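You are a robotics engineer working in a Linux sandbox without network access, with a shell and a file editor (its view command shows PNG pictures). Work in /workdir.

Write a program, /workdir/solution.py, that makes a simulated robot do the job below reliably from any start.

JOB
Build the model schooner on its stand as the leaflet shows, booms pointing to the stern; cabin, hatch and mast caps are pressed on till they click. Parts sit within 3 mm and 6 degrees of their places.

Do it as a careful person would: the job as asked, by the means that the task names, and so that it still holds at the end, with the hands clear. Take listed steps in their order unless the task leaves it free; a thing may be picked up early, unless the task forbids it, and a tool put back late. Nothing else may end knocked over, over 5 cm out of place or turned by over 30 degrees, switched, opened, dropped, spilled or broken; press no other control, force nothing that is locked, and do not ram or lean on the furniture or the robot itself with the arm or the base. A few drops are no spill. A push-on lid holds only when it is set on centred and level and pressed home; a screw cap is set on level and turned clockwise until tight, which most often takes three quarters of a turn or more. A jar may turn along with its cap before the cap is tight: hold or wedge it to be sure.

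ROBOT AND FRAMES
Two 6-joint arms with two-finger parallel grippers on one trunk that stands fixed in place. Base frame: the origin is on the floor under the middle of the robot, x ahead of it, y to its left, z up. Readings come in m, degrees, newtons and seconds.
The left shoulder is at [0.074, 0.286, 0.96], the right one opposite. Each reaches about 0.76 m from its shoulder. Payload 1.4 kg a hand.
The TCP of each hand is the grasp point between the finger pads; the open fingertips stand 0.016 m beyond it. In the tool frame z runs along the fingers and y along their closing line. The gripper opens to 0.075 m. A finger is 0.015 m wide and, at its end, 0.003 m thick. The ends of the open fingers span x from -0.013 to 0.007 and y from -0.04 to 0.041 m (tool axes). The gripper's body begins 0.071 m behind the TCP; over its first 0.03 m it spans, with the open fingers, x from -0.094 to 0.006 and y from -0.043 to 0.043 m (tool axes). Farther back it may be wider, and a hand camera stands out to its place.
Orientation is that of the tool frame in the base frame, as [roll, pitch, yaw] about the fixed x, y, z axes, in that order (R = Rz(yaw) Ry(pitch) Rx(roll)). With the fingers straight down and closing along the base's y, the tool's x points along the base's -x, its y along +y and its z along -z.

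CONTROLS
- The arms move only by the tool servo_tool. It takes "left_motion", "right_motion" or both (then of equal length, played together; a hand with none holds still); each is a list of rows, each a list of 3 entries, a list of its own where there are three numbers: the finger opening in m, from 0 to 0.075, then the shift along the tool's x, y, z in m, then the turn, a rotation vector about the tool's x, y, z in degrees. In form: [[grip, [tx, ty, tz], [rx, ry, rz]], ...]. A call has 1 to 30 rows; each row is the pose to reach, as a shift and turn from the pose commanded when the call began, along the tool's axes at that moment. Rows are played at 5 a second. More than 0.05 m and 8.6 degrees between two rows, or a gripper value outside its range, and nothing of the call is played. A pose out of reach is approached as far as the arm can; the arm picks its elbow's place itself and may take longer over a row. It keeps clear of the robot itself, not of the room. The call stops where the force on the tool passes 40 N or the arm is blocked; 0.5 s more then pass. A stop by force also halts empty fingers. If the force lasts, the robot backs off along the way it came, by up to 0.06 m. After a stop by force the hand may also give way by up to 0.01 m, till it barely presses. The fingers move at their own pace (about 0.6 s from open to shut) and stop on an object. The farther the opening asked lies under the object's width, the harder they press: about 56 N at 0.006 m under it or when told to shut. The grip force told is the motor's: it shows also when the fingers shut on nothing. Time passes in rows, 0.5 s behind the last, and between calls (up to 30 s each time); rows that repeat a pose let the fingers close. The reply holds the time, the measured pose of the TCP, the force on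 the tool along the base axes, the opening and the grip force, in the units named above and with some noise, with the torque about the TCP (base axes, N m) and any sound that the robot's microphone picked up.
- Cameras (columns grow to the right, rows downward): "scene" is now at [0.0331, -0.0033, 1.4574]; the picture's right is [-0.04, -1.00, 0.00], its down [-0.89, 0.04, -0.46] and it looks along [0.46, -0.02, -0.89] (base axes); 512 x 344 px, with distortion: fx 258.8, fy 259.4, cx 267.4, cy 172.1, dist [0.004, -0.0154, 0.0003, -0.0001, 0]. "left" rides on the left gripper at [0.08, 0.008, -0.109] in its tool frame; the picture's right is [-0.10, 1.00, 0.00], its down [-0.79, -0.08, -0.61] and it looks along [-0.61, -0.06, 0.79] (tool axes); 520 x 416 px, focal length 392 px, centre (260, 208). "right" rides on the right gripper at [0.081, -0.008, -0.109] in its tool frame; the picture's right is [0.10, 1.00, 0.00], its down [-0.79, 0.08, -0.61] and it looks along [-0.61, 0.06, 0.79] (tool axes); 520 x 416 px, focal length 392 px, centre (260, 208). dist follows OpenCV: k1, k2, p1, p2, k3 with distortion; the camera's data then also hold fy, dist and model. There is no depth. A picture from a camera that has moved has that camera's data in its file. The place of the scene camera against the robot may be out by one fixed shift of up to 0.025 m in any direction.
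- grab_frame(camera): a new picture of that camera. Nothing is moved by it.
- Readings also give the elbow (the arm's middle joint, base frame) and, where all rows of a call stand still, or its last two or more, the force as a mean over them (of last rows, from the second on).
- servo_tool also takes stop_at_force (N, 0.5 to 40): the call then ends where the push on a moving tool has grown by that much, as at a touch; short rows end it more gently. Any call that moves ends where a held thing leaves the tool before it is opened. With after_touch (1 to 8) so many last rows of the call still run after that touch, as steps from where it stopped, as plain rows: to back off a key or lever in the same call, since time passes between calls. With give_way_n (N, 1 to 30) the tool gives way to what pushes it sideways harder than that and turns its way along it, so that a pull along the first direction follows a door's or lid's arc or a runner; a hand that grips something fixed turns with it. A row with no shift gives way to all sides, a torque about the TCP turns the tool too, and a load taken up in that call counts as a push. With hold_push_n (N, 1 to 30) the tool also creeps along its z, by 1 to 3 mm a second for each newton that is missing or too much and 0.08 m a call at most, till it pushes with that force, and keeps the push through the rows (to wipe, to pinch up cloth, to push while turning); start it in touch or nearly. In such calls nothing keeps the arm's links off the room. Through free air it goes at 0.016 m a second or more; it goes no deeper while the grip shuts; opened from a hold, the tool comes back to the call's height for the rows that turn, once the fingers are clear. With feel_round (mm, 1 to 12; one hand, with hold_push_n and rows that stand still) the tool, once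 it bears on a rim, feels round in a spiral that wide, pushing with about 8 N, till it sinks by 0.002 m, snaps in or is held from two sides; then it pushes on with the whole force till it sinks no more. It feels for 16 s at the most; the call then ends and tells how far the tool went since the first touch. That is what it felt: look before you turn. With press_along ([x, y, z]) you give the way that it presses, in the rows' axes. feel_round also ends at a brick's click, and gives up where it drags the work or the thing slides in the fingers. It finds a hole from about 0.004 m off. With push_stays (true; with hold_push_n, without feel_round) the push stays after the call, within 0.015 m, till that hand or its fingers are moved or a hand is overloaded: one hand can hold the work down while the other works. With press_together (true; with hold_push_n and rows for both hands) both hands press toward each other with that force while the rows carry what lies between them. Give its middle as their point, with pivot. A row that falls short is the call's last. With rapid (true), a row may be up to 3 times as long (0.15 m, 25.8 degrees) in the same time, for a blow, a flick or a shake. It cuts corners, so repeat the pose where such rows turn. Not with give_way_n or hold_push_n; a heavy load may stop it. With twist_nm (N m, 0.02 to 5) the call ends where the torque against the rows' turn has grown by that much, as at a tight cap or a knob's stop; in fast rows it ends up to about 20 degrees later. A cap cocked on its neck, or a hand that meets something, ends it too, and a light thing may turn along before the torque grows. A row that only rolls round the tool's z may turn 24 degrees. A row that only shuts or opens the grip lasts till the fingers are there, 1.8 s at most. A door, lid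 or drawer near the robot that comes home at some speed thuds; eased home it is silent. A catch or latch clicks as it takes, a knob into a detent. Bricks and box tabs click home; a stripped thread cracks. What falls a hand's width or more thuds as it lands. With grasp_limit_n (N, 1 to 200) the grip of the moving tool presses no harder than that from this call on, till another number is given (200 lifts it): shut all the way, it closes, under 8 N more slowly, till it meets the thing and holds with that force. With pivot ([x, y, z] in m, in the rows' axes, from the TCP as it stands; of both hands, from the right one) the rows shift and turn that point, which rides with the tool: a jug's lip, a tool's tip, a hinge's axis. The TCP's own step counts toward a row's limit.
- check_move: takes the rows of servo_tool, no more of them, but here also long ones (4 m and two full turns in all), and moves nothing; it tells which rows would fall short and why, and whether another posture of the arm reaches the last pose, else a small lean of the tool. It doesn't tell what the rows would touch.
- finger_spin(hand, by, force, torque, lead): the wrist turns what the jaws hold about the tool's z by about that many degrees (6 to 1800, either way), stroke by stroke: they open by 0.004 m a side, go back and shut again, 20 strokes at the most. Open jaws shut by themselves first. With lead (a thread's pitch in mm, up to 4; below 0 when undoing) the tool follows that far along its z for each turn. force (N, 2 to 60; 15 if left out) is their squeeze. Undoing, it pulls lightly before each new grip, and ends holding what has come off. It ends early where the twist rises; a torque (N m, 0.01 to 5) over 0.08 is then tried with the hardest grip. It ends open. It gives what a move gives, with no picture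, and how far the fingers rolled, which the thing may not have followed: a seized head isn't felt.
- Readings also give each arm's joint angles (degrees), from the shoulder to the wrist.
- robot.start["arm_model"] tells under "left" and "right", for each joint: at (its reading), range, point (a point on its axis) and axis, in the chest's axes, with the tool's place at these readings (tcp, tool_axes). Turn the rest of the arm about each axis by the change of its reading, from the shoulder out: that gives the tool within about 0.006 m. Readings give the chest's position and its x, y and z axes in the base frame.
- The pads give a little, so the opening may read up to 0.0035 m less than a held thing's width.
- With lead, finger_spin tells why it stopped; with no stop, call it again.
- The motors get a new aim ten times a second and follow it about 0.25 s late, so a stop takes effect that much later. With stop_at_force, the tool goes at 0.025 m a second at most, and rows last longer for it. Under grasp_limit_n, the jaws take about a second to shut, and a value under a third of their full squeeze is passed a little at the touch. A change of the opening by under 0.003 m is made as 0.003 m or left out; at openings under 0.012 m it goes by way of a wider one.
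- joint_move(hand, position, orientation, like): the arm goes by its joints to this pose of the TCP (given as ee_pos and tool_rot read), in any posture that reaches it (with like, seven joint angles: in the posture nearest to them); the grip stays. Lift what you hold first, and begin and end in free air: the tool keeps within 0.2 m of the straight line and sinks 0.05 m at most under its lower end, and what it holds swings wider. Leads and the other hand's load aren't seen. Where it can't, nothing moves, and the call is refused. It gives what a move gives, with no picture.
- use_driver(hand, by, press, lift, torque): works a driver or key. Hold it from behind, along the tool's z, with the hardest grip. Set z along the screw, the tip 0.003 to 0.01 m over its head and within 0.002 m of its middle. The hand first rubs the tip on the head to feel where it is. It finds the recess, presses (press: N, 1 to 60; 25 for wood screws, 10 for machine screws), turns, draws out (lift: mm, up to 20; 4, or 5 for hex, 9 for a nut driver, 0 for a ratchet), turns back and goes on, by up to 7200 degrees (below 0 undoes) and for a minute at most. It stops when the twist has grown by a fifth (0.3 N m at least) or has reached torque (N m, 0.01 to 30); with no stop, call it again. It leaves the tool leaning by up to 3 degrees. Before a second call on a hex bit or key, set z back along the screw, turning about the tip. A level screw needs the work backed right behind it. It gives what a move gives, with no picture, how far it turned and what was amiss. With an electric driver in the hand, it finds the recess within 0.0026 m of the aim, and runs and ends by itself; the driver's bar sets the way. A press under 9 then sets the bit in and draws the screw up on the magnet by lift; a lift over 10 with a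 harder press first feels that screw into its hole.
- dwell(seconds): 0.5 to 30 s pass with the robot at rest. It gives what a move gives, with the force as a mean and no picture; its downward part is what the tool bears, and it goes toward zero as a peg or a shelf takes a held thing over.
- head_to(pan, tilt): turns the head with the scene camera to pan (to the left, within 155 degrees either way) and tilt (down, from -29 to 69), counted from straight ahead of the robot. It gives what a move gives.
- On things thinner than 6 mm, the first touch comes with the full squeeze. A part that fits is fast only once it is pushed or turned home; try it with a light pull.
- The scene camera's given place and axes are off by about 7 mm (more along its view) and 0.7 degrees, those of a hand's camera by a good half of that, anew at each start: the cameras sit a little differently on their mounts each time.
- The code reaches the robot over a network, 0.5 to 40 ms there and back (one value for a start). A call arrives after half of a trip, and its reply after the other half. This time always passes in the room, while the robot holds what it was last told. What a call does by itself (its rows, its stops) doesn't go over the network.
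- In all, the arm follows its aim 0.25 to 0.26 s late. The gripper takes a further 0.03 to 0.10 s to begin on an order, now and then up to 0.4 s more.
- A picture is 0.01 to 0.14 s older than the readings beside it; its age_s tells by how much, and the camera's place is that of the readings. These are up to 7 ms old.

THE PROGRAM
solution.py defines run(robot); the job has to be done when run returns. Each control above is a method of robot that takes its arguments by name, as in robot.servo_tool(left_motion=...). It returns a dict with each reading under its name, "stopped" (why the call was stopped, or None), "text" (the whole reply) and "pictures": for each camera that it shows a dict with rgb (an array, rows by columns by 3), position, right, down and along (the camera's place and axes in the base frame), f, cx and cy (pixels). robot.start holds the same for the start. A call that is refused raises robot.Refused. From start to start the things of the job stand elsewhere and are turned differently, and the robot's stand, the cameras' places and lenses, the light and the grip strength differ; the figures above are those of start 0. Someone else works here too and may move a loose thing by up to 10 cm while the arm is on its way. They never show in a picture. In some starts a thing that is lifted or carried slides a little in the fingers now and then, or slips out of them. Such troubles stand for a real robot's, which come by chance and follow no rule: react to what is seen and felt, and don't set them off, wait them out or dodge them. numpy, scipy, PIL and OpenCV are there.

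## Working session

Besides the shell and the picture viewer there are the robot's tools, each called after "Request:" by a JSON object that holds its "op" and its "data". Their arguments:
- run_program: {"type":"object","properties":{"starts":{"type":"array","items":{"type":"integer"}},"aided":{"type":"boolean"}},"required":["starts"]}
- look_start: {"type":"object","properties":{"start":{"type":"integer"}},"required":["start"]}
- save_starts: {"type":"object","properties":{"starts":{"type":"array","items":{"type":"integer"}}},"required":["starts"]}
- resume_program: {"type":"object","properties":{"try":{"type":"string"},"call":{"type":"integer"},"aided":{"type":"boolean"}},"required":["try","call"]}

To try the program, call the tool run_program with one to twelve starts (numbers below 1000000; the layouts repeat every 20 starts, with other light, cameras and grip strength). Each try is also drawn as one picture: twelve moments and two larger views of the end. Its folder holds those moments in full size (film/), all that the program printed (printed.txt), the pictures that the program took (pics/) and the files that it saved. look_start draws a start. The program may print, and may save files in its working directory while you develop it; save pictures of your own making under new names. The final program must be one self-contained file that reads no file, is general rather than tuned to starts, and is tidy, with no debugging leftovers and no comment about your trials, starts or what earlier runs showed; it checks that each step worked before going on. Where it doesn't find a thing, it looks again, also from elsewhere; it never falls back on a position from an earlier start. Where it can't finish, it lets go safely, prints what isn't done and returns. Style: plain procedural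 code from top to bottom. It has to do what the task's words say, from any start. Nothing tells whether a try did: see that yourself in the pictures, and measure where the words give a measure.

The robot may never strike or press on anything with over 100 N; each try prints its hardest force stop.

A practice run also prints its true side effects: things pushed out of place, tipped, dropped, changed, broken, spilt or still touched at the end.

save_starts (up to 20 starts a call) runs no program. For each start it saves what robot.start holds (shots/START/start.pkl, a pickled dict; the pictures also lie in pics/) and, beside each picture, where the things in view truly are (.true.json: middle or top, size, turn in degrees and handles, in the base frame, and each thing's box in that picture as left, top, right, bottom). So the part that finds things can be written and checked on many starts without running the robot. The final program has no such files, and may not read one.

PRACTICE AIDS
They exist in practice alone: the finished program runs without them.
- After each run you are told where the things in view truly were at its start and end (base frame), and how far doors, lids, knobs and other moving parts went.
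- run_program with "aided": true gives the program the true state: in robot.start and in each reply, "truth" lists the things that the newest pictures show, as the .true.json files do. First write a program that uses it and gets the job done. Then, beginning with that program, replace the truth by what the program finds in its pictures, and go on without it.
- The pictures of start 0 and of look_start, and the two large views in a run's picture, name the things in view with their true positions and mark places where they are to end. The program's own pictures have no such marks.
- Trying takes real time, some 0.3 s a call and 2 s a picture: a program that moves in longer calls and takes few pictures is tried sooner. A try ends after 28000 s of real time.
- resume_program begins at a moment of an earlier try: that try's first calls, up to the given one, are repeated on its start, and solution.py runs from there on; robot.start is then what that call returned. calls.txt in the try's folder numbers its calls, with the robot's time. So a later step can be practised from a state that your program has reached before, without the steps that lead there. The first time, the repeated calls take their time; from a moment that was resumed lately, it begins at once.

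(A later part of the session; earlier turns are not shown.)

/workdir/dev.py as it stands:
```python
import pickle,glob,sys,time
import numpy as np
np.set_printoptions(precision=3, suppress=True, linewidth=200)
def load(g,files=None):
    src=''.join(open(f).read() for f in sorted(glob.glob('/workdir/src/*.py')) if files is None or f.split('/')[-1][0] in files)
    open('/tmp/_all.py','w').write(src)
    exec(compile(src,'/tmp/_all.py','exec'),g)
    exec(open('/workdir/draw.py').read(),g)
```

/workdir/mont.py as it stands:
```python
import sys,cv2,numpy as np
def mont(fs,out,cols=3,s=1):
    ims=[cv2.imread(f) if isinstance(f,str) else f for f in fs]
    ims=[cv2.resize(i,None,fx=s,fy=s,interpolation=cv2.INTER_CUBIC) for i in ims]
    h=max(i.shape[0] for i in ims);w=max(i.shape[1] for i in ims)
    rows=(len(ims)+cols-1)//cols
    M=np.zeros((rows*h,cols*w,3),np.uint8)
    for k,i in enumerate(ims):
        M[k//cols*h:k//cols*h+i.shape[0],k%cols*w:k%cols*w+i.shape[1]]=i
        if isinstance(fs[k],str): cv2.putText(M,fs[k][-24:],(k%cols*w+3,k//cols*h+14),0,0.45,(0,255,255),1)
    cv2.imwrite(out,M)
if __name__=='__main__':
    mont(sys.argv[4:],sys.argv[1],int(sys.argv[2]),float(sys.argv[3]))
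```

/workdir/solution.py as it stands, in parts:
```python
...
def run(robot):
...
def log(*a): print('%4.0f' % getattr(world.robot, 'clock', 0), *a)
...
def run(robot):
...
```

```bash
cd /workdir; cat src/j_main.py
```

```text
# ---------------------------------------------------------------- keeping track of things

TRIES = 16
SMALL = ("large gaff", "cabin", "hatch", "bowsprit", "cap", "cask", "helm", "mast", "jib", "small gaff")
EASEL = make_shape([(np.vstack([box((0, 200), (-212, 212), (0,)), box((135, 200), (-235, 235), (275,))]), "black")], step=10)


def slab(xs, ys, top, pose=np.eye(4)):
    """A block that stands on the table, given in metres."""
    return block(np.divide(xs, MM), np.divide(ys, MM), (700, top / MM), 60), pose


def rope_off(things, margin=0.1):
    """Keeps the hands out of where these things may have got to."""
    corners = np.vstack([carry(pose, shape.corners) for shape, pose in placed(things)])
    (x, y, _), (far_x, far_y, _) = corners.min(0) - margin, corners.max(0) + margin
    world.fixtures["unseen"] = slab((x, far_x), (y, far_y), TRAY_TOP + (0.11 if named("stand") == [] or "stand" in [thing.name for thing in things] else 0.015))


def note_walls():
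    """The leaflet stands on a strut before the wall; at each side, another wall or table may begin just beyond the things."""
    sideways = np.concatenate([carry(pose_of(thing), thing.shape.corners)[:, 1] for thing in world.things] + [(-0.5, 0.45)])
    world.fixtures["left"] = slab((0, 0.9), sideways.max() + (0.02, 0.1), 1.4)
    world.fixtures["right"] = slab((0, 0.9), sideways.min() - (0.2, 0.12), 0.9)
    world.fixtures["back"] = slab((0.68, 0.9), (-0.7, 0.7), 1.3)
    for leaflet in named("leaflet"):
        world.fixtures["easel"] = EASEL, pose_of(leaflet)
        world.fixtures["back"] = slab((0.15, 0.25), (-0.9, 0.9), 1.4, shifted(pose_of(leaflet), -Z * pose_of(leaflet)[2, 3]))


def table_cells():
    """The cells of the map where a part may lie."""
    places = MAP.places.reshape(-1, 3) + Z * 0.01
    free = (places[:, 0] > 0.17) & (places[:, 1] > -0.66)
    for shape, pose in (world.fixtures["left"], world.fixtures["back"]) if named("leaflet") else ():
        free &= clearance(shape, carry(inverse(pose), places)) > -0.05 * (shape is world.fixtures["left"][0])
    free = free.reshape(MAP.size[::-1])
    return free & ~cells_near(named("leaflet"), 0) if named("leaflet") else free


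def look_from_the_head():
    """Finds the big things in a picture of the whole table."""
    world.robot.head_to(pan=0, tilt=62)
    view = scene_picture()
    for name in filter(is_missing, BIG):
        for fit in candidates([view], name, MAP.places[..., 0] > 0.17)[:1]:
            log("  scene", name, round(fit.score, 2))  #D
            if fit.score > 0.75:
                pose = resting(name, turn(Z * heading(fit.pose[:3, 0])), carry(fit.pose, SHAPES[name].centre) * (1, 1, 0) + Z * TABLE)
                thing = add_thing(name, pose, spread((40, 40, 0.1), (0.05, 0.05, 5)))
                learn(thing, view.camera, *evidence(fit, pose, spread(1.5, 1)))
                aim_view(view)
    view.fits = {}; say("scene", None, view)  #D


def stock_tray():
    """The kit comes with the masts, the jib and the small gaff in their places on the tray; later views check that."""
    for name in ("mast", "jib", "small gaff"):
        for place in tray_stations(name):
            if is_missing(name):
                add_thing(name, place.local, spread((0.6, 0.6, 0.2), (0.7, 0.7, 0.1 if name == "mast" else 3)), place.parent, place)


def confirm(thing):
    """Looks for a thing where it was last seen, from up to three sides. Returns whether it is there."""
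    earlier, laden = [], any(other.parent is thing for other in world.things)
    slip = (thing, spread((40, 40, 0.1), (0.1, 0.1, 12)), frame(middle_of(thing))) if laden and thing.name == "stand" else shove_of(thing)
    for _ in range(2 + laden):
        arm = go_to_see([thing], middle_of(thing), 0.2 + (1.3 + laden) * min(thing.shape.radius, 0.12), earlier)
        if arm:
            view = look(arm, slip)
            say("confirm", thing, view)  #D
            earlier.append(view.pose[:3, 3])
            if shows(view, thing) and view.fits[thing].score > 0.55:
                thing.confirmed = True
                return True
    return False


def search(names, wanted, most):
    """Surveys the wanted cells of the map with the hands' cameras and finds the missing things of these names."""
    if any(map(is_missing, names)):
        find(names, survey(wanted & table_cells(), most), wanted & table_cells())


def search_everywhere(names):
    world.fixtures["unseen"] = slab((0.15, 0.9), (-0.7, 0.7), TRAY_TOP + (0.11 if is_missing("stand") or is_missing("large gaff") else 0.015))
    search(names, MAP.places[..., 0] < 0.8, 7)
    del world.fixtures["unseen"]


def look_round():
    """Calibrates the cameras and finds the kit, with the hands high till all tall things are known."""
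    note_walls()
    world.fixtures["unseen"] = slab((0.15, 0.9), (-0.7, 0.7), TRAY_TOP + 0.13)
    for arm in world.arms.values():
        park(arm)
        calibrate_mount(arm)
    look_from_the_head()
    stock_tray()
    note_walls()
    views = []
    for arm in world.arms.values():
        plain = [thing for thing in world.things if thing.name in BIG[:4]]
        for thing in sorted(plain, key=lambda thing: norm(middle_of(thing) - arm.parent.local[:3, 3]))[:3]:
            if go_to_see([thing], middle_of(thing), 0.38, arms=[arm]):
                views.append(study(calibrate_mount(arm)))
                say("lock", thing, views[-1])  #D
        park(arm)
    kit = [thing for thing in world.things if thing.name != "leaflet"]
    wanted = table_cells() & (cells_near(kit, 0.15) if len(kit) > 8 else True)
    views += survey(wanted, 6)
    for thing in list(world.things):
        if thing.name != "leaflet" and thing in world.things and not any(shows(view, thing) for view in views) and not confirm(thing):
            forget(thing)
    lacked_tray, world.lost = is_missing("tray"), []
    find(BIG, views, wanted)
    if lacked_tray:
        stock_tray()
    note_walls()
    for tray in named("tray"):
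        find(["large gaff"], views, cells_near([tray], 0))
    find(["large gaff"], views, wanted)
    if not is_missing("large gaff"):
        world.fixtures["unseen"] = slab((0.15, 0.9), (-0.7, 0.7), TRAY_TOP + 0.015)
    find(SMALL[1:], views, wanted)
    search_everywhere(BIG + SMALL)
    note_walls()
    report_things(); dump_world('world.pkl')  #D


def take_stock():
    """Frees a held part, and looks again for all that isn't where it was."""
    world.fixtures.pop("unseen", None)
    for load in filter(None, map(load_of, world.arms.values())):
        check_hold(load)
        if load.socket:
            lift(load)
    doubted = [thing for thing in world.things if thing.misses >= 2 and thing.parent not in world.arms.values()
               and (is_loose(thing) or thing.name == "stand")]
    for arm in world.arms.values() if doubted or world.lost else ():
        park(arm)
    for thing in doubted:
        rope_off([thing])
        if thing.misses >= 2 and not confirm(thing):
            if world.fitted and thing.name == "stand":
                raise Trouble("the stand isn't where it was")
            forget(thing)
    while world.lost:
        lost = world.lost.pop()
        rope_off([lost])
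        search([lost.name], cells_near([lost], 0.13), 2)
        search_everywhere([lost.name])
        report_things()  #D
    world.fixtures.pop("unseen", None)


def need(name):
    """The loose things of this name; they are looked for if none is known."""
    for _ in range(2):
        things = [thing for thing in named(name) if thing not in world.fitted.values()]
        if things:
            return things
        search_everywhere([name])
    raise Trouble("the %s can't be found" % name)


# ---------------------------------------------------------------- making room

def neighbours_of(thing, distance):
    """The loose things within that distance, the nearest first."""
    gaps = {other: apart(*placed([other, thing]), distance) for other in world.things if other is not thing and is_loose(other)}
    return sorted((other for other in gaps if gaps[other] < distance), key=gaps.get)


def lies_on(other, thing):
    """Whether lifting the thing would lift the other one too."""
    return not other.socket and not thing.socket and middle_of(other)[2] > middle_of(thing)[2] - 0.02 and apart(
        (thing.shape, shifted(pose_of(thing), Z * 0.006)), *placed([other]), 0.01) < min(0, apart(*placed([thing, other]), 0.01) - MM)


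def drag_shifts(thing, others):
    """The shifts by which a thing could be dragged if these others were gone, the most promising first."""
    pose, options = shifted(pose_of(thing), Z * 0.003), []
    around = boxed([(placed(other for other in world.things if other is not thing and other not in others), 0)])
    on_table = carry(pose, thing.shape.corners)[:, 2].min() < TABLE + 0.008
    for angle, length in itertools.product(np.arange(12) * np.pi / 6, (0.03, 0.06, 0.1, 0.14, 0.19)[:5 if on_table else 1]):
        shift = turn(Z * angle) @ X * length
        rooms = [gap([(thing.shape, shifted(pose, shift * share))], around, 0.03, floor=0) for share in np.linspace(0, 1, 6)]
        place = middle_of(thing) + shift
        if min(rooms[1:]) > min(rooms[0], 0.005) - 0.5 * MM and (world.table @ (*place[:2], 1)).max() < -0.01:
            far = min(norm((place - arm.parent.local[:3, 3])[:2]) for arm in world.arms.values())
            options.append((max(0, abs(far - 0.35) - 0.12) + 0.5 * length - 1.5 * rooms[-1], len(options), shift))
    return [shift for _, _, shift in sorted(options)] if not thing.socket and "gaff" not in thing.name else []


def make_room(thing, patience):
    """Takes the first step of the easiest way to a grip on a thing: a neighbour is put away, or the thing is dragged or put elsewhere."""
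    pose, others = pose_of(thing), [other for other in neighbours_of(thing, 0.25) if not lies_on(thing, other)]
    grip = easiest_grip(thing, pose, others)
    least, gone, room, pull = grip.cost + 2 * world.failures * (not grip.gone), grip.gone, grip.bodies, None
    for shift in drag_shifts(thing, others)[:12]:
        path = [(thing.shape, shifted(pose, shift * share + Z * 0.003)) for share in (0.25, 0.5, 0.75, 1)]
        swept = in_the_path(path, others)
        cost = (1.5 if thing.name in PLANKS else 14) + 10 * norm(shift) + bother_of(swept)
        if cost < least and plan_drag(thing, shift, swept):
            later = easiest_grip(thing, shifted(pose, shift), others)
            cost += later.cost - bother_of(set(swept) & set(later.gone))
            if cost < least:
                least, gone, room, pull = cost, swept, path + later.bodies, shift
    log("  room", thing.name, round(least, 1), [other.name for other in gone], None if pull is None else pull * 1000)  #D
    world.reserved = world.reserved + room if patience < 1 else room
    if gone:
        put_away(min(gone, key=lambda other: middle_of(other)[0]), patience)
    elif pull is not None:
        drag(thing, pull, plan_drag(thing, pull, []))
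    elif np.isfinite(least):
        log("snatch", thing.name, grip.arm.name, "skew", round(math.acos(min(1, grip.spin[2, 2])) / DEG))  #D
        pick_up(thing, grip)


def set_aside(thing):
    """Puts a held thing down anywhere; if the fingers let it lie in no other way, it is set down to topple over."""
    start, tilted = [station(pose_of(thing))], [DOWN @ turn(Y * angle * DEG) @ thing.local[:3, :3] for angle in (0, 20, -20)]
    if plan_route(thing, start + (places := spare_stations(thing, 80)), 1):
        return transfer(thing, places)
    world.reserved = []
    for height, rests in itertools.product((0, 0.005, 0.012, 0.025), ((), tilted)):
        places = [station(shifted(each.local, Z * height), cost=each.cost, final=True) for each in free_stations(thing, 80, rests)]
        plan = plan_route(thing, start + places, 1)
        if plan:
            thing.out = plan.out
            return put_down(thing, plan.to)
    raise Trouble("there is no place to put the %s down" % thing.name)


def put_away(thing, patience):
    if thing.parent in world.arms.values():
        return set_aside(thing)
    move(thing, spare_stations(thing, 40), patience)


def move(thing, stations, patience=2):
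    """Transfers a thing; what lies on it goes first, and room is made if there is no way or the grips keep failing."""
    for load in filter(None, map(load_of, world.arms.values())):
        if load is not thing:
            set_aside(load)
    for other in neighbours_of(thing, 0.004) if patience else ():
        if lies_on(other, thing):
            log("  burden", other.name)  #D
            put_away(other, patience - 1)
    try:
        return transfer(thing, stations)
    except NoRoute:
        if thing.parent in world.arms.values():
            set_aside(thing)
        elif patience:
            make_room(thing, patience - 1)
        raise


# ---------------------------------------------------------------- the job

def choose_site():
    """Where to build: athwart the robot, well within the reach of both arms, with little to clear away."""
    need("tray")
    stand = need("stand")[0]
    world.table = ConvexHull(np.vstack([carry(pose_of(thing), thing.shape.corners)[:, :2] for thing in world.things])).equations
    now = *pose_of(stand)[:2, 3], heading(pose_of(stand)[:3, 0]) / DEG
    sites, scale = np.vstack([now, *world.tried, world.random.uniform((0.36, -0.15, -120), (0.53, 0.3, -65), (1500, 3))]), (0.05, 0.08, 25)
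    costs = (((sites - (0.42, 0, -95)) / scale) ** 2).sum(1) + 1.5 * (np.arange(len(sites)) > 0)
    costs += sum(0.7 * np.exp(-(((sites - tried) / scale) ** 2).sum(1)) for tried in world.tried[2:])
    least = np.inf
    for cost, (x, y, yaw) in sorted(zip(costs, sites.tolist())):
        site = frame((x, y, TABLE), turn(Z * yaw * DEG))
        for thing in world.things:
            if cost < least and thing is not stand and in_the_yard(thing.name, pose_of(thing), site):
                cost += 100 if not is_loose(thing) or thing.socket else 4 if thing.name in PLANKS else 2 if thing.name == "helm" else 1.2
        if cost < least:
            least, best, world.site = cost, (x, y, yaw), site
    world.tried.append(best)
    log("site", world.site[:2, 3] * 1000, round(heading(world.site[:, 0]) / DEG), round(least, 1))  #D


def clear_the_yard(but=None):
    for thing in list(world.things):
        if is_loose(thing) and thing is not but and not thing.socket and in_the_yard(thing.name, pose_of(thing), world.site, 0.7):
            put_away(thing, 2)


def place_the_stand():
    choose_site()
    stand, place = need("stand")[0], station(world.site, final=True)
    if stand.parent or np.any(np.greater(error_of(stand, place), (0.02, 10 * DEG))):
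        clear_the_yard()
        move(stand, [place])
    world.site = pose_of(stand)


def is_within(thing, place):
    """Whether a part is well within what is asked; a gaff also must not have pulled its mast over to one side."""
    if "gaff" in thing.name and abs(place.parent.local[1, 2]) > 3 * DEG:
        return False
    return np.all(np.less(error_of(thing, place), (2.3 * MM, 4.6 * DEG)))


def is_seated(thing, place, eyes):
    """Looks from two sides whether a part sits as it should."""
    earlier = []
    for eye in [*eyes, None, None]:
        if len(earlier) < 2:
            eye = eye or go_to_see([thing], middle_of(thing), 0.2 + thing.shape.radius, earlier)
        if len(earlier) < 2 and eye:
            view = look(eye, *ship_slips(), shove_of(thing))
            say("check", thing, view, place.parent)  #D
            earlier += [view.pose[:3, 3]] * shows(view, thing)
    thing.misses = 0 if earlier else 2
    report_seat(thing, place)  #D
    if height_over(thing, place) < -MM:
        settle(thing, place)
    return earlier and is_within(thing, place)


def look_on_the_seat(seat):
    """Looks whether a part that has been lost has fallen into its seat."""
    place = seat_stations(seat)[0]
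    thing = add_thing(SEATS[seat][0], place.local, spread(0.3, 1), place.parent, place)
    if not is_seated(thing, place, []) or not confirm(thing):
        world.things.remove(thing)


def fit_part(seat):
    """Brings a part to its seat, or goes on with one that is partly there, and checks it."""
    if seat == "keel" and not any(keel.socket for keel in named(seat)) and error_of(need("stand")[0], station(world.site))[0] > 0.03:
        place_the_stand()
    stations = seat_stations(seat)
    place, world.site = stations[0], pose_of(named("stand")[0])
    if all(thing in world.fitted.values() for thing in named(SEATS[seat][0])):
        look_on_the_seat(seat)
    thing = min(need(SEATS[seat][0]), key=lambda thing: (thing.parent not in world.arms.values(), beside(thing, place)))
    if not is_in_line(thing, place):
        clear_the_yard(thing)
        eyes = move(thing, stations)
    elif thing.name in CLICKING and not thing.clicked and error_of(thing, place)[1] < 4.6 * DEG:
        eyes = press_on(thing)
    else:
        eyes = [] if is_within(thing, place) else adjust(thing, place)
    if not is_seated(thing, place, eyes):
        raise Trouble("the %s doesn't sit as it should" % seat)
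    if thing.name in CLICKING and not thing.clicked:
        raise Trouble("the %s hasn't clicked" % seat)
    settle(thing, place)
    world.fitted[seat], world.reserved = thing, []
    log("FITTED", seat)  #D


def check_the_ship():
    """Looks the ship over from both sides; what has come out of place counts as not fitted again."""
    parts = {seat: part for seat, part in world.fitted.items() if part.name not in (*PLANKS, "mast")}
    for part in parts.values():
        loosen(part, spread((0.2, 0.2, 0.7), (0.3, 0.3, 5 if "gaff" in part.name else 1)))
    middle, views = middle_of(world.fitted["deck"]) + Z * 0.05, []
    for arm in world.arms.values():
        if go_to_see([parts["large gaff"], parts["jib"]], middle, 0.34, [view.pose[:3, 3] for view in views], arms=[arm]):
            views.append(look(arm, *ship_slips()))
            say("ship", world.fitted["deck"], views[-1])  #D
    for seat, part in parts.items():
        place = seat_stations(seat)[0]
        if not (any(shows(view, part) for view in views) and is_within(part, place) or is_seated(part, place, [])):
            del world.fitted[seat]


def persist(step, *arguments):
    """Does a step; after trouble it takes stock and tries again."""
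    for _ in range(TRIES):
        try:
            take_stock()
            return step(*arguments)
        except Exception as trouble:
            print("Trouble:", trouble)
            log("TROUBLE", "" if isinstance(trouble, Trouble) else "CRASH " + _tb.format_exc()[-700:])  #D
    raise Trouble("a step has failed again and again")


def empty_hands():
    for arm in world.arms.values():
        if load_of(arm):
            set_aside(load_of(arm))
    for arm in world.arms.values():
        park(arm)


def run(robot):
    begin(robot)
    try:
        persist(look_round)
        persist(place_the_stand)
        for _ in range(3):
            for seat in SEATS:
                if seat not in world.fitted:
                    persist(fit_part, seat)
            persist(check_the_ship)
            if len(world.fitted) == len(SEATS):
                break
    except Trouble as trouble:
        print("Giving up:", trouble)
    try:
        persist(empty_hands)
    except Trouble:
        print("The hands couldn't be cleared.")
    missing = [seat for seat in SEATS if seat not in world.fitted]
    print("Not done: " + ", ".join(missing) if missing else "The schooner is built.")
```

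```bash
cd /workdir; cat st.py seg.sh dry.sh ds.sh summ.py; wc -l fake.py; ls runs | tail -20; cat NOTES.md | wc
```

```text
"""load a saved world: from st import *; W('016_start166','keel')"""
import pickle,glob,time,sys,numpy as np
np.set_printoptions(precision=1,suppress=True,linewidth=200)
exec(compile(''.join(open(f).read() for f in sorted(glob.glob('/workdir/src/*.py'))),'all','exec'),globals())
def log(*a): print(*a)
class _U(pickle.Unpickler):
    def persistent_load(s,k): return Record if k=='Record' else None if k=='robot' else PLATFORM if k=='PLATFORM' else SHAPES[k]
def W(run,seat=None):
    f=run if seat is None else sorted(glob.glob('/workdir/runs/%s/state_%s_*.pkl'%(run,seat)))[0]
    vars(world).clear();vars(world).update(_U(open(f,'rb')).load())
def rpy(P): return np.r_[P[:3,3]*1000,Rotation.from_matrix(P[:3,:3]).as_euler('xyz',degrees=True)]
#!/bin/bash
# seg.sh RUN t0 t1 : printed lines between two clock times
awk -v a=$2 -v b=$3 '{if ($1+0>0) t=$1+0; if (t>=a && t<=b) print}' runs/$1/printed.txt | grep -v "survey\|TROUBLE $" | sed 's/  */ /g' | cut -c1-${4:-140}
#!/bin/bash
# dry.sh N.. : dry runs, two at a time -> v/dry/N.txt
export OMP_NUM_THREADS=1 OPENBLAS_NUM_THREADS=1; mkdir -p /workdir/v/dry; cd /workdir
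printf "%s\n" "$@" | xargs -P2 -I{} sh -c 'timeout 1500 python fake.py {} > v/dry/{}.txt 2>&1'
for n in "$@"; do echo "$n: $(grep -c legs v/dry/$n.txt) moves $(grep -c Trouble v/dry/$n.txt) troubles $(grep -h 'FAILED\|CRASH' v/dry/$n.txt | head -1| cut -c1-60) $(grep -h END v/dry/$n.txt | awk '{printf "%d s cpu %d fitted %d",$3,$11,$13}')"; done
"""summ.py RUN : per seat time and troubles"""
import sys,glob,re,collections
for f in sorted(glob.glob('runs/%s*/printed.txt'%sys.argv[1])):
    out=[];t0=0;tr=collections.Counter()
    for l in open(f):
        if l.startswith('Trouble:'): tr[re.sub(r'the |there is ','',l[9:].strip())[:40]]+=1
        m=re.match(r'\s*(\d+) (FITTED|SKIPPED|site) ?(.*)',l)
        if m:
            t=int(m[1]);out.append('%s%s %d%s'%('SKIP ' if m[2]=='SKIPPED' else '',m[3][:9] if m[2]!='site' else 'site',t-t0,' '+str(dict(tr)).replace("'",'').replace('"','') if tr else ''));t0=t;tr.clear()
    print('==',f[5:-12],t0,'; '.join(out),'END',dict(tr))
93 fake.py
016_start165
016_start166
016_start170
016_start171
016_start173
016_start175
016_start176
016_start178
017_start180
017_start181
017_start183
017_start184
017_start185
017_start186
017_start187
017_start188
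017_start189
017_start190
017_start193
017_start198
     28     669    4221
```

```bash
cd /workdir; for d in runs/017_start*/; do echo $d $(grep -h '^END' $d/printed.txt) $(grep -c FITTED $d/printed.txt) $(grep -c '^Trouble' $d/printed.txt); done; cat runs/017_start*/printed.txt | grep '^Trouble' | sort | uniq -c | sort -rn | head -50
```

```text
runs/017_start180/ END clock 3000.6 pics 448 calls 1348 real 10404 cpu 906 fitted 18 18 12
runs/017_start181/ END clock 3001.0 pics 495 calls 1352 real 8475 cpu 864 fitted 18 18 9
runs/017_start183/ END clock 3034.6 pics 461 calls 1019 real 7428 cpu 1555 fitted 0 0 11
runs/017_start184/ 15 12
runs/017_start185/ 0 0
runs/017_start186/ END clock 3001.3 pics 460 calls 1296 real 8083 cpu 831 fitted 16 16 21
runs/017_start187/ 7 10
runs/017_start188/ END clock 2876.5 pics 430 calls 1308 real 8679 cpu 843 fitted 19 21 4
runs/017_start189/ 10 8
runs/017_start190/ END clock 2445.6 pics 371 calls 1102 real 7568 cpu 749 fitted 18 18 31
runs/017_start193/ END clock 3001.2 pics 425 calls 1307 real 8225 cpu 813 fitted 16 16 20
runs/017_start198/ END clock 3003.1 pics 434 calls 1364 real 9070 cpu 900 fitted 19 24 8
     19 Trouble: there is no way to move the helm
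     14 Trouble: 'large gaff'
     12 Trouble: there is no way to move the white plank
     10 Trouble: the large gaff doesn't sit as it should
     10 Trouble: no free way for the left arm
      9 Trouble: there is no way to move the large gaff
      9 Trouble: the stand can't be found
      6 Trouble: there is no way to move the hatch
      6 Trouble: the small gaff doesn't sit as it should
      5 Trouble: there is no way to move the bowsprit
      4 Trouble: the main cap doesn't sit as it should
      4 Trouble: the fingertips can't get at the helm
      3 Trouble: the left arm was stopped: stopped in row 5 (left hand): the held thing left the tool; the commanded pose is now the measured one
      2 Trouble: the yellow plank isn't where it was
      2 Trouble: the stand isn't where it was
      2 Trouble: the right arm didn't get where it was sent
      2 Trouble: the fingers missed the white plank
      2 Trouble: no room for the fingers at the jib
      1 Trouble: there is no way to move the red plank
      1 Trouble: there is no way to move the keel
      1 Trouble: there is no way to move the jib
      1 Trouble: there is no way to move the deck
      1 Trouble: there is no way to move the cask
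      1 Trouble: there is no way to move the cabin
      1 Trouble: the white plank isn't where it was
      1 Trouble: the white plank hasn't got to its place
      1 Trouble: the stand hasn't got to its place
      1 Trouble: the right arm was stopped: stopped in row 7 (right hand): the held thing left the tool; the commanded pose is now the measured one
      1 Trouble: the right arm was stopped: stopped in row 15 (right hand): the held thing left the tool; the commanded pose is now the measured one
      1 Trouble: the left arm was stopped: stopped in row 7 (left hand): the held thing left the tool; the commanded pose is now the measured one
      1 Trouble: the left arm was stopped: stopped in row 15 (left hand): the held thing left the tool; the commanded pose is now the measured one
      1 Trouble: the left arm didn't get where it was sent
      1 Trouble: the large gaff isn't where it was
      1 Trouble: the keel can't be found
      1 Trouble: the helm hasn't got to its place
      1 Trouble: the hatch doesn't sit as it should
      1 Trouble: the fingers missed the helm
      1 Trouble: the fingers missed the deck
      1 Trouble: the fingers missed the cask
      1 Trouble: the cask hasn't got to its place
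      1 Trouble: the cabin hasn't got to its place
      1 Trouble: out of the left arm's reach
      1 Trouble: no room for the fingers at the white plank
```

```bash
cd /workdir; cat replay.py; cat fake.py; ls runs/017_start188 | head -50; ls runs/017_start188/pics | head; ls runs/017_start188/pics | wc -l; du -sh runs; df -h . | tail -1
```

```text
import dev;dev.load(globals());from dev import *
from mont import mont
NAMES={'black keel':'keel','red hull plank':'red plank','white hull plank':'white plank','yellow hull plank':'yellow plank','blue hull plank':'blue plank','model deck':'deck','model stand':'stand'}
def truths(L):
    T={}
    for l in L:
        for t in l['reply'].get('truth') or []: T.setdefault((t['name'],tuple(np.round(t['centre'],2))),t)
    return list(T.values())
def replay(path,verbose=False,use=NAMES):
    L=pickle.load(open(path+'/log.pkl','rb'));begin(Record(start=L[0]['reply']));T=truths(L);out=[]
    for t in T:
        n=use.get(t['name'])
        if n in SHAPES:
            sh=SHAPES[n];R=turn(Z*t['yaw']*DEG);p=np.array(t['centre'])-R@sh.centre;p[2]=TABLE
            world.things.append(add_node(n,frame(p,R),spread((1,1,.05),(.03,.03,.6)),shape=sh))
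    for l in L[1:]:
        if l['call']=='grab_frame':
            h=l['kw']['camera']
            if h=='scene':continue
            a=world.arms[h];world.robot.grab_frame=lambda camera:l['reply'];v=take_picture(a)
            if l['tag']=='mount': calibrate_mount(a,v)
            before=pose_of(a);fits=measure_all(v);d=step_between(before,pose_of(a))
            if verbose: print(len(out),h,l['tag'][-8:],(d[:3]/MM).round(1),(d[3:]/DEG).round(1),{n[:3]:(round(float(f.support),2),int(f.surprise)) for n,f in fits.items()})
            aim_view(v);v.tag=l['tag'];v.hand=h;v.reading=a.reading;v.slack=a.slack;v.own=arm_bodies(a)[:3];v.fits=fits;out.append(v)
        else: note_reply(l['reply'])
    for v in out:
        a=world.arms[v.hand];v.pose0=v.pose
        if not any(f.good for f in v.fits.values()):
            a.slack=v.slack;e=a.errors.copy();e[3]=0;v.pose=tool_at(a,v.reading+(e*error_terms(a,v.reading)).sum(0))@a.camera.local
            M=v.pose@inverse(v.pose0);v.own=[(s,M@p) for s,p in v.own]
        v.blockers=v.own
    return out,T
if __name__=='__main__':
    out,T=replay(sys.argv[1],True)
    for a in world.arms.values(): print(a.errors/DEG,(a.parent.local[:3,3]-SHOULDERS[a.name][:3,3])/MM)
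"""fake.py layout.. : kinematic dry run of the whole job with the true layout"""
import sys,pickle,time,os,numpy as np
from scipy.spatial.transform import Rotation
g={};exec(compile(open('/workdir/dry_solution.py').read(),'/workdir/dry_solution.py','exec'),g);globals().update({k:v for k,v in g.items() if k!='__name__'})
class Fake:
    class Refused(Exception):pass
    def __init__(s,n):
        s.start=pickle.load(open(f'/workdir/shots/{n}/start.pkl','rb'));s.T={h:read_tool(s.start,h) for h in HANDS};s.w={h:.075 for h in HANDS};s.t=0;s.hold=0
        s.m={h:inverse(s.T[h])@make_view(s.start['pictures'][h]).pose for h in HANDS}
    def reply(s):
        s.t+=.5;r=dict(stopped=None,text='',clock=s.t,left_force=0,right_force=0)
        for h in HANDS: r.update({h+'_ee_pos':s.T[h][:3,3],h+'_tool_rot':Rotation.from_matrix(s.T[h][:3,:3]).as_euler('xyz',degrees=True),h+'_width':s.w[h]})
        return r
    def servo_tool(s,**k):
        for h in HANDS:
            if h+'_motion' in k:
                last=np.eye(4)
                for w,t,r in k[h+'_motion']:
                    T=frame(t,turn(np.radians(r)));d=step_between(last,T);last=T;s.t+=.2
                    assert norm(d[:3])<.05 and norm(d[3:])<np.radians(8.6),d
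                s.T[h]=s.T[h]@T;s.w[h]=max(w,s.hold-.001)
        return s.reply()
    def joint_move(s,hand,position,orientation): s.T[hand]=frame(position,Rotation.from_euler('xyz',orientation,degrees=True).as_matrix());return s.reply()
    def head_to(s,**k):return s.reply()
def true_pose(t):
    k=TRUE[t['name']];sh=SHAPES[k];R=turn(Z*t['yaw']*DEG);ti=t['tilt']
    if ti>3: R=R@(turn(Y*ti*DEG) if k in('cask',) or k=='bowsprit' and ti<20 else turn(-Y*ti*DEG) if k=='helm' else turn(X*ti*DEG))
    P=frame(t['centre']-R@sh.centre,R)
    if k=='bowsprit' and ti<20: P=shifted(P,Z*(TABLE-carry(P,sh.corners)[:,2].min()))
    if k in PLANKS or k=='stand': P[2,3]=TABLE
    return P
def setup(n):
    import glob
    seed,n=divmod(n,20);f=glob.glob('/workdir/runs/015_start%d/world.pkl'%(140+n))+[f for f in sorted(glob.glob('/workdir/runs/*/world.pkl')) if int(f.split('start')[-1].split('/')[0])%20==n and f.split('/')[-2]>'016']
    world.random=np.random.default_rng(seed+1)
    if not f or n==9 and len(f)==1: setup0(n)
    else:
        W=pickle.load(open(f[-1],'rb'))
        for k,p,so in sorted(W['things'],key=lambda t:t[0]!='tray'):
            if k not in('mast','jib','small gaff'): th=add_thing(k,p,spread(1,1));th.socket=socket_at(k,p)
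        stock_tray();note_walls();fill()
    if seed:
        r=np.random.default_rng(seed*100+n);S=frame(r.uniform(-.015,.015,3)*(1,1,0))
        for t in world.things:
            if t.parent is None: t.local=S@t.local
        for t in world.things:
            if t.parent is None and t.name not in('tray','leaflet') and carry(t.local,t.shape.corners)[:,2].min()<TABLE+.004 and not any(lies_on(o,t) for o in neighbours_of(t,.004)):
                for _ in range(20):
                    c=middle_of(t);P=frame(c+r.uniform(-.03,.03,3)*(1,1,0),turn(Z*r.uniform(-1,1)*(.3 if t.name in BIG else 3.1)))@frame(-c)@t.local
                    if gap([(t.shape,P)],boxed([(placed(o for o in world.things if o is not t),0)]),floor=0)>.006 and carry(P,t.shape.corners)[:,0].min()>.2: t.local=P;break
        note_walls()
def setup0(n):
    T=pickle.load(open('/workdir/v/layouts.pkl','rb'))[n]
    m=sorted([t for t in T if t['name']=='model mast'],key=lambda t:-t['centre'][1])[0]
    add_thing('tray',frame([*m['centre'][:2],TRAY_TOP],turn(Z*(m['yaw']+90)*DEG)),spread(1,1));stock_tray()
    for t in T:
        if TRUE[t['name']] not in('mast','jib','small gaff'):
            th=add_thing(TRUE[t['name']],true_pose(t),spread(1,1))
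            if th.name=='large gaff': th.socket=next((p for p in tray_stations(th.name) if norm(step_between(pose_of(p),pose_of(th))[:3])<.005),None)
    far=max(carry(p,s.corners)[:,0].max() for s,p in placed(world.things))
    add_thing('leaflet',frame((max(.68,far-.1),0,TABLE)),spread(1,1));note_walls();fill()
def fill():
    for k in SMALL+BIG:
        while is_missing(k):
            g['world'].table=np.array([[1.,0,-.6]]);world.site=frame((.42,0,TABLE),turn(-Z*1.6));th=add_thing(k,np.eye(4),spread(1,1));th.local=free_stations(th,1)[0].local;print('made up',k)
    for a in world.arms.values(): park(a)
def fake_look(arm,*slips):
    world.robot.pics+=1
    for t in world.things: t.misses=0
    return Record(pose=pose_of(arm.camera),camera=arm.camera,fits={t:Record(good=True,score=1,count=50) for t in world.things})
def fake_grasp(thing,plan): world.robot._robot.hold=plan.width;return grasp(thing,plan)
def fake_press(arm,clicks): world.clicks+=1
def fake_let_go(thing,socket):
    if socket: arm=thing.parent;glide(arm,tool_for(thing,socket,0))
    let_go(thing,socket)
def quiet(*a):
    if VERB or not str(a[0]).startswith('  ') and a[0]!='FITTED' or a[0]=='  room': log(*a)
VERB=os.environ.get('V')
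g.update(SAVE=False,look=fake_look,say=lambda *a:0,report_seat=lambda *a:0,grasp=fake_grasp,press=fake_press,let_go=fake_let_go,log=quiet,aim_for=lambda arm,q,push:np.clip(q-(arm.errors*error_terms(arm,q)).sum(0),LOWEST,HIGHEST),search=lambda *a:0,note_trim=lambda *a:0)
def fake_put_down(thing,place):
    put_down(thing,place);P=pose_of(thing);down=P[2,:3];best=max(rests_of(thing.name),key=lambda r:max((r@s[:3,:3])[2]@down for s in spins_of(thing.name)))
    if max((best@s[:3,:3])[2]@down for s in spins_of(thing.name))<.999:
        print('TOPPLE',thing.name);m=middle_of(thing);thing.local=resting(thing.name,turn(Z*world.random.uniform(0,6.3))@best,np.array([*m[:2],max(grounds_near(m,thing.name))]))
def fake_persist(step,*a):
    try: return g['_persist'](step,*a)
    except Trouble:
        save_state('/workdir/v/dry/%d.pkl'%n);print('FAILED',a);raise KeyboardInterrupt
g.update(put_down=fake_put_down,persist=fake_persist,TRIES=9)
if os.environ.get('FAST'): g.update(go_to_see=lambda things,target,d,earlier=(),avoid=(),arms=None:None if arms else world.arms['left'])
if __name__=='__main__':
    os.chdir('/tmp')
    for n in map(int,sys.argv[1:]):
        print('=== layout',n);g['look_round']=lambda:setup(n);g['print']=lambda *a:(print(*a,flush=True) if str(a[0]).strip(".") and a[1:]!=('TROUBLE','') else 0);run(Fake(n%20))
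calls.txt
film
film.png
log.pkl
pics
printed.txt
shots.pkl
solution.py
state_blue_plank_392.pkl
state_bowsprit_648.pkl
state_cabin_508.pkl
state_deck_432.pkl
state_fore_cap_1187.pkl
state_fore_cap_1270.pkl
state_foremast_934.pkl
state_hatch_558.pkl
state_helm_602.pkl
state_jib_1083.pkl
state_keel_158.pkl
state_large_gaff_1248.pkl
state_large_gaff_977.pkl
state_main_cap_1141.pkl
state_main_mast_893.pkl
state_port_cask_733.pkl
state_red_plank_195.pkl
state_small_gaff_1041.pkl
state_starboard_cask_853.pkl
state_white_plank_259.pkl
state_yellow_plank_355.pkl
world.pkl
000_left.json
000_left.png
000_right.json
000_right.png
000_scene.json
000_scene.png
003_left.json
003_left.png
007_right.json
007_right.png
866
4.0G	runs
/dev/vda        252G  5.5G   76G   7% /
```

```bash
cd /workdir; cat runs/017_start188/pics/003_left.json; head -12 runs/017_start188/calls.txt | cut -c1-150; cat > again.py <<'E'
"""again.py RUNDIR [program] : replays a try's replies and pictures into a program (exact if the program is the same)"""
import sys,pickle,json,glob,os,numpy as np,cv2
class Again:
    class Refused(Exception):pass
    def __init__(s,d):
        s.L=pickle.load(open(d+'/log.pkl','rb'));s.start=s.L[0]['reply'];s.k=0
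        s.P=sorted((f for f in glob.glob(d+'/pics/*.png') if not os.path.basename(f).startswith('000')),key=lambda f:int(os.path.basename(f).split('_')[0]));s.p=0;s.off=0
    def __getattr__(s,name):
        def call(**kw):
            s.k+=1
            if s.k>=len(s.L): raise KeyboardInterrupt
            l=s.L[s.k]
            if l['call']!=name: print('DIVERGED',s.k,name,l['call']);raise KeyboardInterrupt
            r=dict(l['reply'])
            if name=='grab_frame':
                while kw['camera'] not in s.P[s.p]: s.p+=1
                f=s.P[s.p];s.p+=1;j=json.load(open(f[:-3]+'json'));j['rgb']=cv2.imread(f)[...,::-1].copy();r['pictures']={kw['camera']:j}
            return r
        return call
if __name__=='__main__':
    d=os.path.abspath('runs/'+sys.argv[1]);f=os.path.abspath(sys.argv[2]) if sys.argv[2:] else d+'/solution.py'
    g={};exec(compile(open(f).read(),f,'exec'),g);g['SAVE']=False;os.chdir('/tmp')
    import cProfile;cProfile.run('g["run"](Again(d))','/tmp/prof')
E
export OMP_NUM_THREADS=1 OPENBLAS_NUM_THREADS=1; (python again.py 017_start188 > /tmp/again.txt 2>&1 &) ; sleep 45; tail -5 /tmp/again.txt | cut -c1-200
```

```text
{"position": [0.2696, 0.3066, 1.1894], "right": [0.0115, 0.9957, 0.0919], "down": [-0.388, -0.0802, 0.9181], "along": [0.9215, -0.0462, 0.3855], "f": 392.5, "cx": 260.0, "cy": 208.0, "age_s": 0.032}1 0.8 s joint_move
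2 4.3 s servo_tool
3 4.3 s grab_frame
4 5.3 s joint_move
5 9.0 s servo_tool
6 9.1 s grab_frame
7 10.5 s head_to
8 10.5 s grab_frame
9 36.3 s servo_tool
10 36.4 s grab_frame
11 41.8 s servo_tool
12 41.8 s grab_frame
```

```bash
cd /workdir; ./seg.sh 017_start183 330 620 170 | tail -60
```

```text
 383 grip miss [ 0.8 0.4 -0.1]
 384 width 11.8 of 13.7 moved [ 0. 0.6 -0.3]
 385 #44 lifted cask 0.78/0.85/34 s0 n7 err [4 0 0]
 391 #45 over cask 0.63/0.73/35 s2 tray 0.70/1.03/70 s1 n12 err [6 0 0]
 400 #46 left cask 0.65/0.83/28 s1 tray 0.57/0.86/146 s3 n13 err [6 0 0]
 400 seen [-0.9 0.5 7.5]
 407 #47 left cask 0.52/0.63/22 s1 tray 0.63/0.98/158 s3 n13 err [6 0 0]
 407 seen [-0.8 0.4 7.5]
 410 run in 0.2 6.1
 410 #48 left cask 0.60/0.73/22 s1 tray 0.65/0.99/157 s3 n13 err [6 0 0]
 410 #49 right cask 0.69/0.82/34 s3 tray 0.68/1.02/70 s1 n12 err [6 0 0]
 410 seen [-0.7 -0.1 6. ]
 413 peck 0 0 [ 2.1 -0.3 -0.2]
 415 peck 0 2.5 [ 1.3 -0.5 -0.6]
 415 #50 left cask 0.53/0.61/18 s6 tray 0.63/0.97/153 s2 n13 err [5 0 0]
 415 #51 right cask 0.70/0.82/33 s1 tray 0.72/1.05/63 s1 n11 err [5 0 0]
 415 seen [ 2.1 -0.3 -0.1]
 420 run in 0.6 5.9
 423 peck 1 0 [ 0.5 0.3 -8. ]
 423 #52 left cask unseen tray 0.65/0.98/146 s2 n12 err [6 0 0]
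 423 #53 right cask 0.58/0.59/24 s1 tray 0.74/1.06/57 s1 n11 err [6 0 0]
 423 seen [ 0.4 0. -8.3]
 425 down 0 [-0.1 -0. 0.3]
 429 stand left legs 1 value 3.1 width 5.5 tilt 24 to [465.7 124.6 740. ]
 443 #54 hover stand 0.65/0.98/159 s6 n3 err [5 1 0]
 446 #55 hover stand 0.68/1.00/148 s2 n2 err [5 1 0]
 450 grip miss [0.2 1.2 1.6]
 452 grip miss [-0.3 0.9 -3.4]
 455 grip miss [-0.2 -1.2 -2.2]
 456 width 5.3 of 5.5 moved [0.3 0.8 2.2]
 459 #56 lifted stand 0.67/1.00/138 s1 n2 bad tray err [ 4 -1 0]
 465 #57 over stand 0.68/0.99/136 s0 n8 err [ 5 -1 -1]
 471 put [-0.8 0.8 0.5 0.2 0.3 0.2]
 475 #58 put down stand 0.73/1.03/156 s2 n8 err [ 5 -1 0]
 475 keel left legs 1 value 3.6 width 26.1 tilt 3 to [465. 125.5 767.1]
 481 #59 hover keel 0.56/0.88/71 s2 n4 err [ 4 -1 0]
 484 #60 hover keel 0.57/0.86/70 s1 n4 err [ 4 -1 0]
 487 grip miss [0.4 0.4 0.2]
 488 width 24.8 of 26.1 moved [-0.5 -0.4 -0.1]
 490 #61 lifted keel 0.59/0.82/67 s2 n3 err [ 4 -1 0]
 494 #62 over keel 0.50/0.74/67 s1 stand 0.89/1.10/77 s0 n7 bad cabin err [4 1 1]
 504 #63 right keel 0.60/0.89/66 s3 stand 0.65/0.91/291 s5 n7 err [4 1 1]
 504 seen [-0.2 -0.9 8.5 -0.2 -0.7 8.4]
 512 #64 right keel 0.69/0.95/94 s1 stand 0.72/1.03/332 s1 n11 err [4 0 1]
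 512 seen [-1.2 -0.7 8.6 -1.2 -0.4 8.6]
 514 run in 0.8 6.4
 517 run in 0.3 7.5
 517 #65 right keel 0.68/0.93/94 s0 stand 0.71/1.02/332 s1 n11 err [4 0 0]
 517 #66 left keel 0.50/0.75/66 s2 stand 0.87/1.09/76 s0 n7 err [4 0 0]
 517 seen [-0.1 0.4 7.4 -0.1 0.3 7.6]
 521 peck 0 0 [ 0.1 -0.3 -10.7 0.1 -0.3 -10.5]
 521 #67 right keel 0.66/0.92/93 s0 stand 0.70/1.01/311 s0 n11 err [4 0 0]
 521 #68 left keel 0.49/0.73/67 s1 stand 0.86/1.08/76 s0 n6 bad cabin err [4 0 0]
 521 seen [ 0.2 -0. -10.4 0.2 -0.1 -10.2]
 524 down 0 [ 0.2 -0.4 41.7 0.2 -0.6 41.7]
Trouble: the left arm was stopped: stopped in row 7 (left hand): the held thing left the tool; the commanded pose is now the measured one
 526 hard way 0.005 293
 542 heard thud
 542 #69 confirm keel BAD 0.06/0.06/132 s64 n4 bad stand err [134 336 -9]
 552 #70 confirm keel BAD 0.13/0.13/100 s20 n5 bad stand err [134 336 -9]
```

```bash
cd /workdir; cat /tmp/again.txt | tail -3 | cut -c1-200; for d in runs/017_start*/; do grep -B2 -A6 "left the tool" $d/printed.txt | grep -v TROUBLE | sed 's/  */ /g' | cut -c1-110; done; python - <<'E'
import pickle,numpy as np
L=pickle.load(open('/workdir/runs/017_start183/log.pkl','rb'))
for l in L:
    r=l['reply']
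    if 519<r['clock']<543 and l['call']!='grab_frame': print(l['call'],r['clock'],r['left_ee_pos'],r['left_width'],r['left_force'],r['stopped'],r.get('heard'))
E
```

```text
 977 width 54.4 of 56.2 moved [ 1.1 0.9 -2. ]
 978 #156 lifted yellow 0.72/0.80/62 s4 n6 err [10 0 -1]
Trouble: the left arm was stopped: stopped in row 15 (left hand): the held thing left the tool; the commanded 
 994 slipped ARM 0.35 0.91 [ 0.2 -0. 0. 0. -0. -0.1]
 994 #157 survey n4
1002 #158 survey n5
1011 #159 survey n5 bad keel
1013 #160 survey n7 bad keel
 521 seen [ 0.2 -0. -10.4 0.2 -0.1 -10.2]
 524 down 0 [ 0.2 -0.4 41.7 0.2 -0.6 41.7]
Trouble: the left arm was stopped: stopped in row 7 (left hand): the held thing left the tool; the commanded p
 526 hard way 0.005 293
 542 heard thud
 542 #69 confirm keel BAD 0.06/0.06/132 s64 n4 bad stand err [134 336 -9]
 552 #70 confirm keel BAD 0.13/0.13/100 s20 n5 bad stand err [134 336 -9]
 560 #71 survey n8 bad stand
 480 keel right legs 1 value 3.0 width 26.1 tilt 76 to [296.9 -17.9 740. ]
 492 #58 over keel 0.56/0.89/59 s3 n5 err [10 -3 1]
Trouble: the right arm was stopped: stopped in row 7 (right hand): the held thing left the tool; the commanded
 505 #59 survey n5
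 513 #60 survey n6
 519 #61 survey n5
 523 #62 survey n4
 555 inspect keel [296.9 -13.3 740. ] #63 #64 keel 0.62/0.98/59 keel 0.39/0.75/29
--
 855 width 50.8 of 52.7 moved [ 1.4 -1.4 1.1]
 857 #111 lifted white 0.82/1.11/72 s3 n2 err [ 9 -5 1]
Trouble: the left arm was stopped: stopped in row 5 (left hand): the held thing left the tool; the commanded p
 868 #112 survey n1
 870 #113 survey n5
 884 inspect white plank [588.8 267.8 740.3] #114 #115 white plank 0.82/1.16/99 white plank 0.41/0.75/40
 884 THINGS missing [] off ('blue p', array([ 9, -5, 0])) ('yellow', array([ 9, -4, 0])) ('deck', array([10, -
 884 white plank left legs 1 value 4.1 width 52.7 tilt 19 to [416.8 -7.5 791.3]
--
1908 #300 lifted large 0.59/0.79/44 s4 n17 bad keel err [10 -2 2]
1913 heard thud
Trouble: the right arm was stopped: stopped in row 15 (right hand): the held thing left the tool; the commande
1923 #301 survey n11
1925 #302 survey n14
1929 #303 survey n8
1935 #304 survey n6
1982 inspect large gaff [ 538.8 -196.7 746.6] #305 #306 large gaff 0.41/0.72/52 large gaff 0.23/0.54/15
 675 width 41.6 of 42.9 moved [ 0.4 -0. 0.9]
 676 #86 lifted red pl 0.68/0.99/50 s1 n7 err [12 3 -1]
Trouble: the left arm was stopped: stopped in row 5 (left hand): the held thing left the tool; the commanded p
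 688 #87 survey n6
 690 #88 survey n6
 697 #89 survey n6
 700 #90 survey n6
 723 inspect red plank [599.3 36.4 740.2] #91 #92 red plank 0.72/1.07/88 red plank 0.32/0.67/31
 780 grip miss [ 0.7 -0.3 0.4]
 782 width 51.0 of 52.7 moved [-0.6 0.1 -0.7]
Trouble: the left arm was stopped: stopped in row 5 (left hand): the held thing left the tool; the commanded p
 796 #102 survey n3
 798 #103 survey n3
 811 #104 survey n9
 812 #105 survey n3
 832 inspect white plank [327.6 -33.9 740.1] #106 #107 white plank 0.86/1.22/120 white plank 0.39/0.75/45Traceback (most recent call last):
  File "<stdin>", line 5, in <module>
KeyError: 'clock'
```

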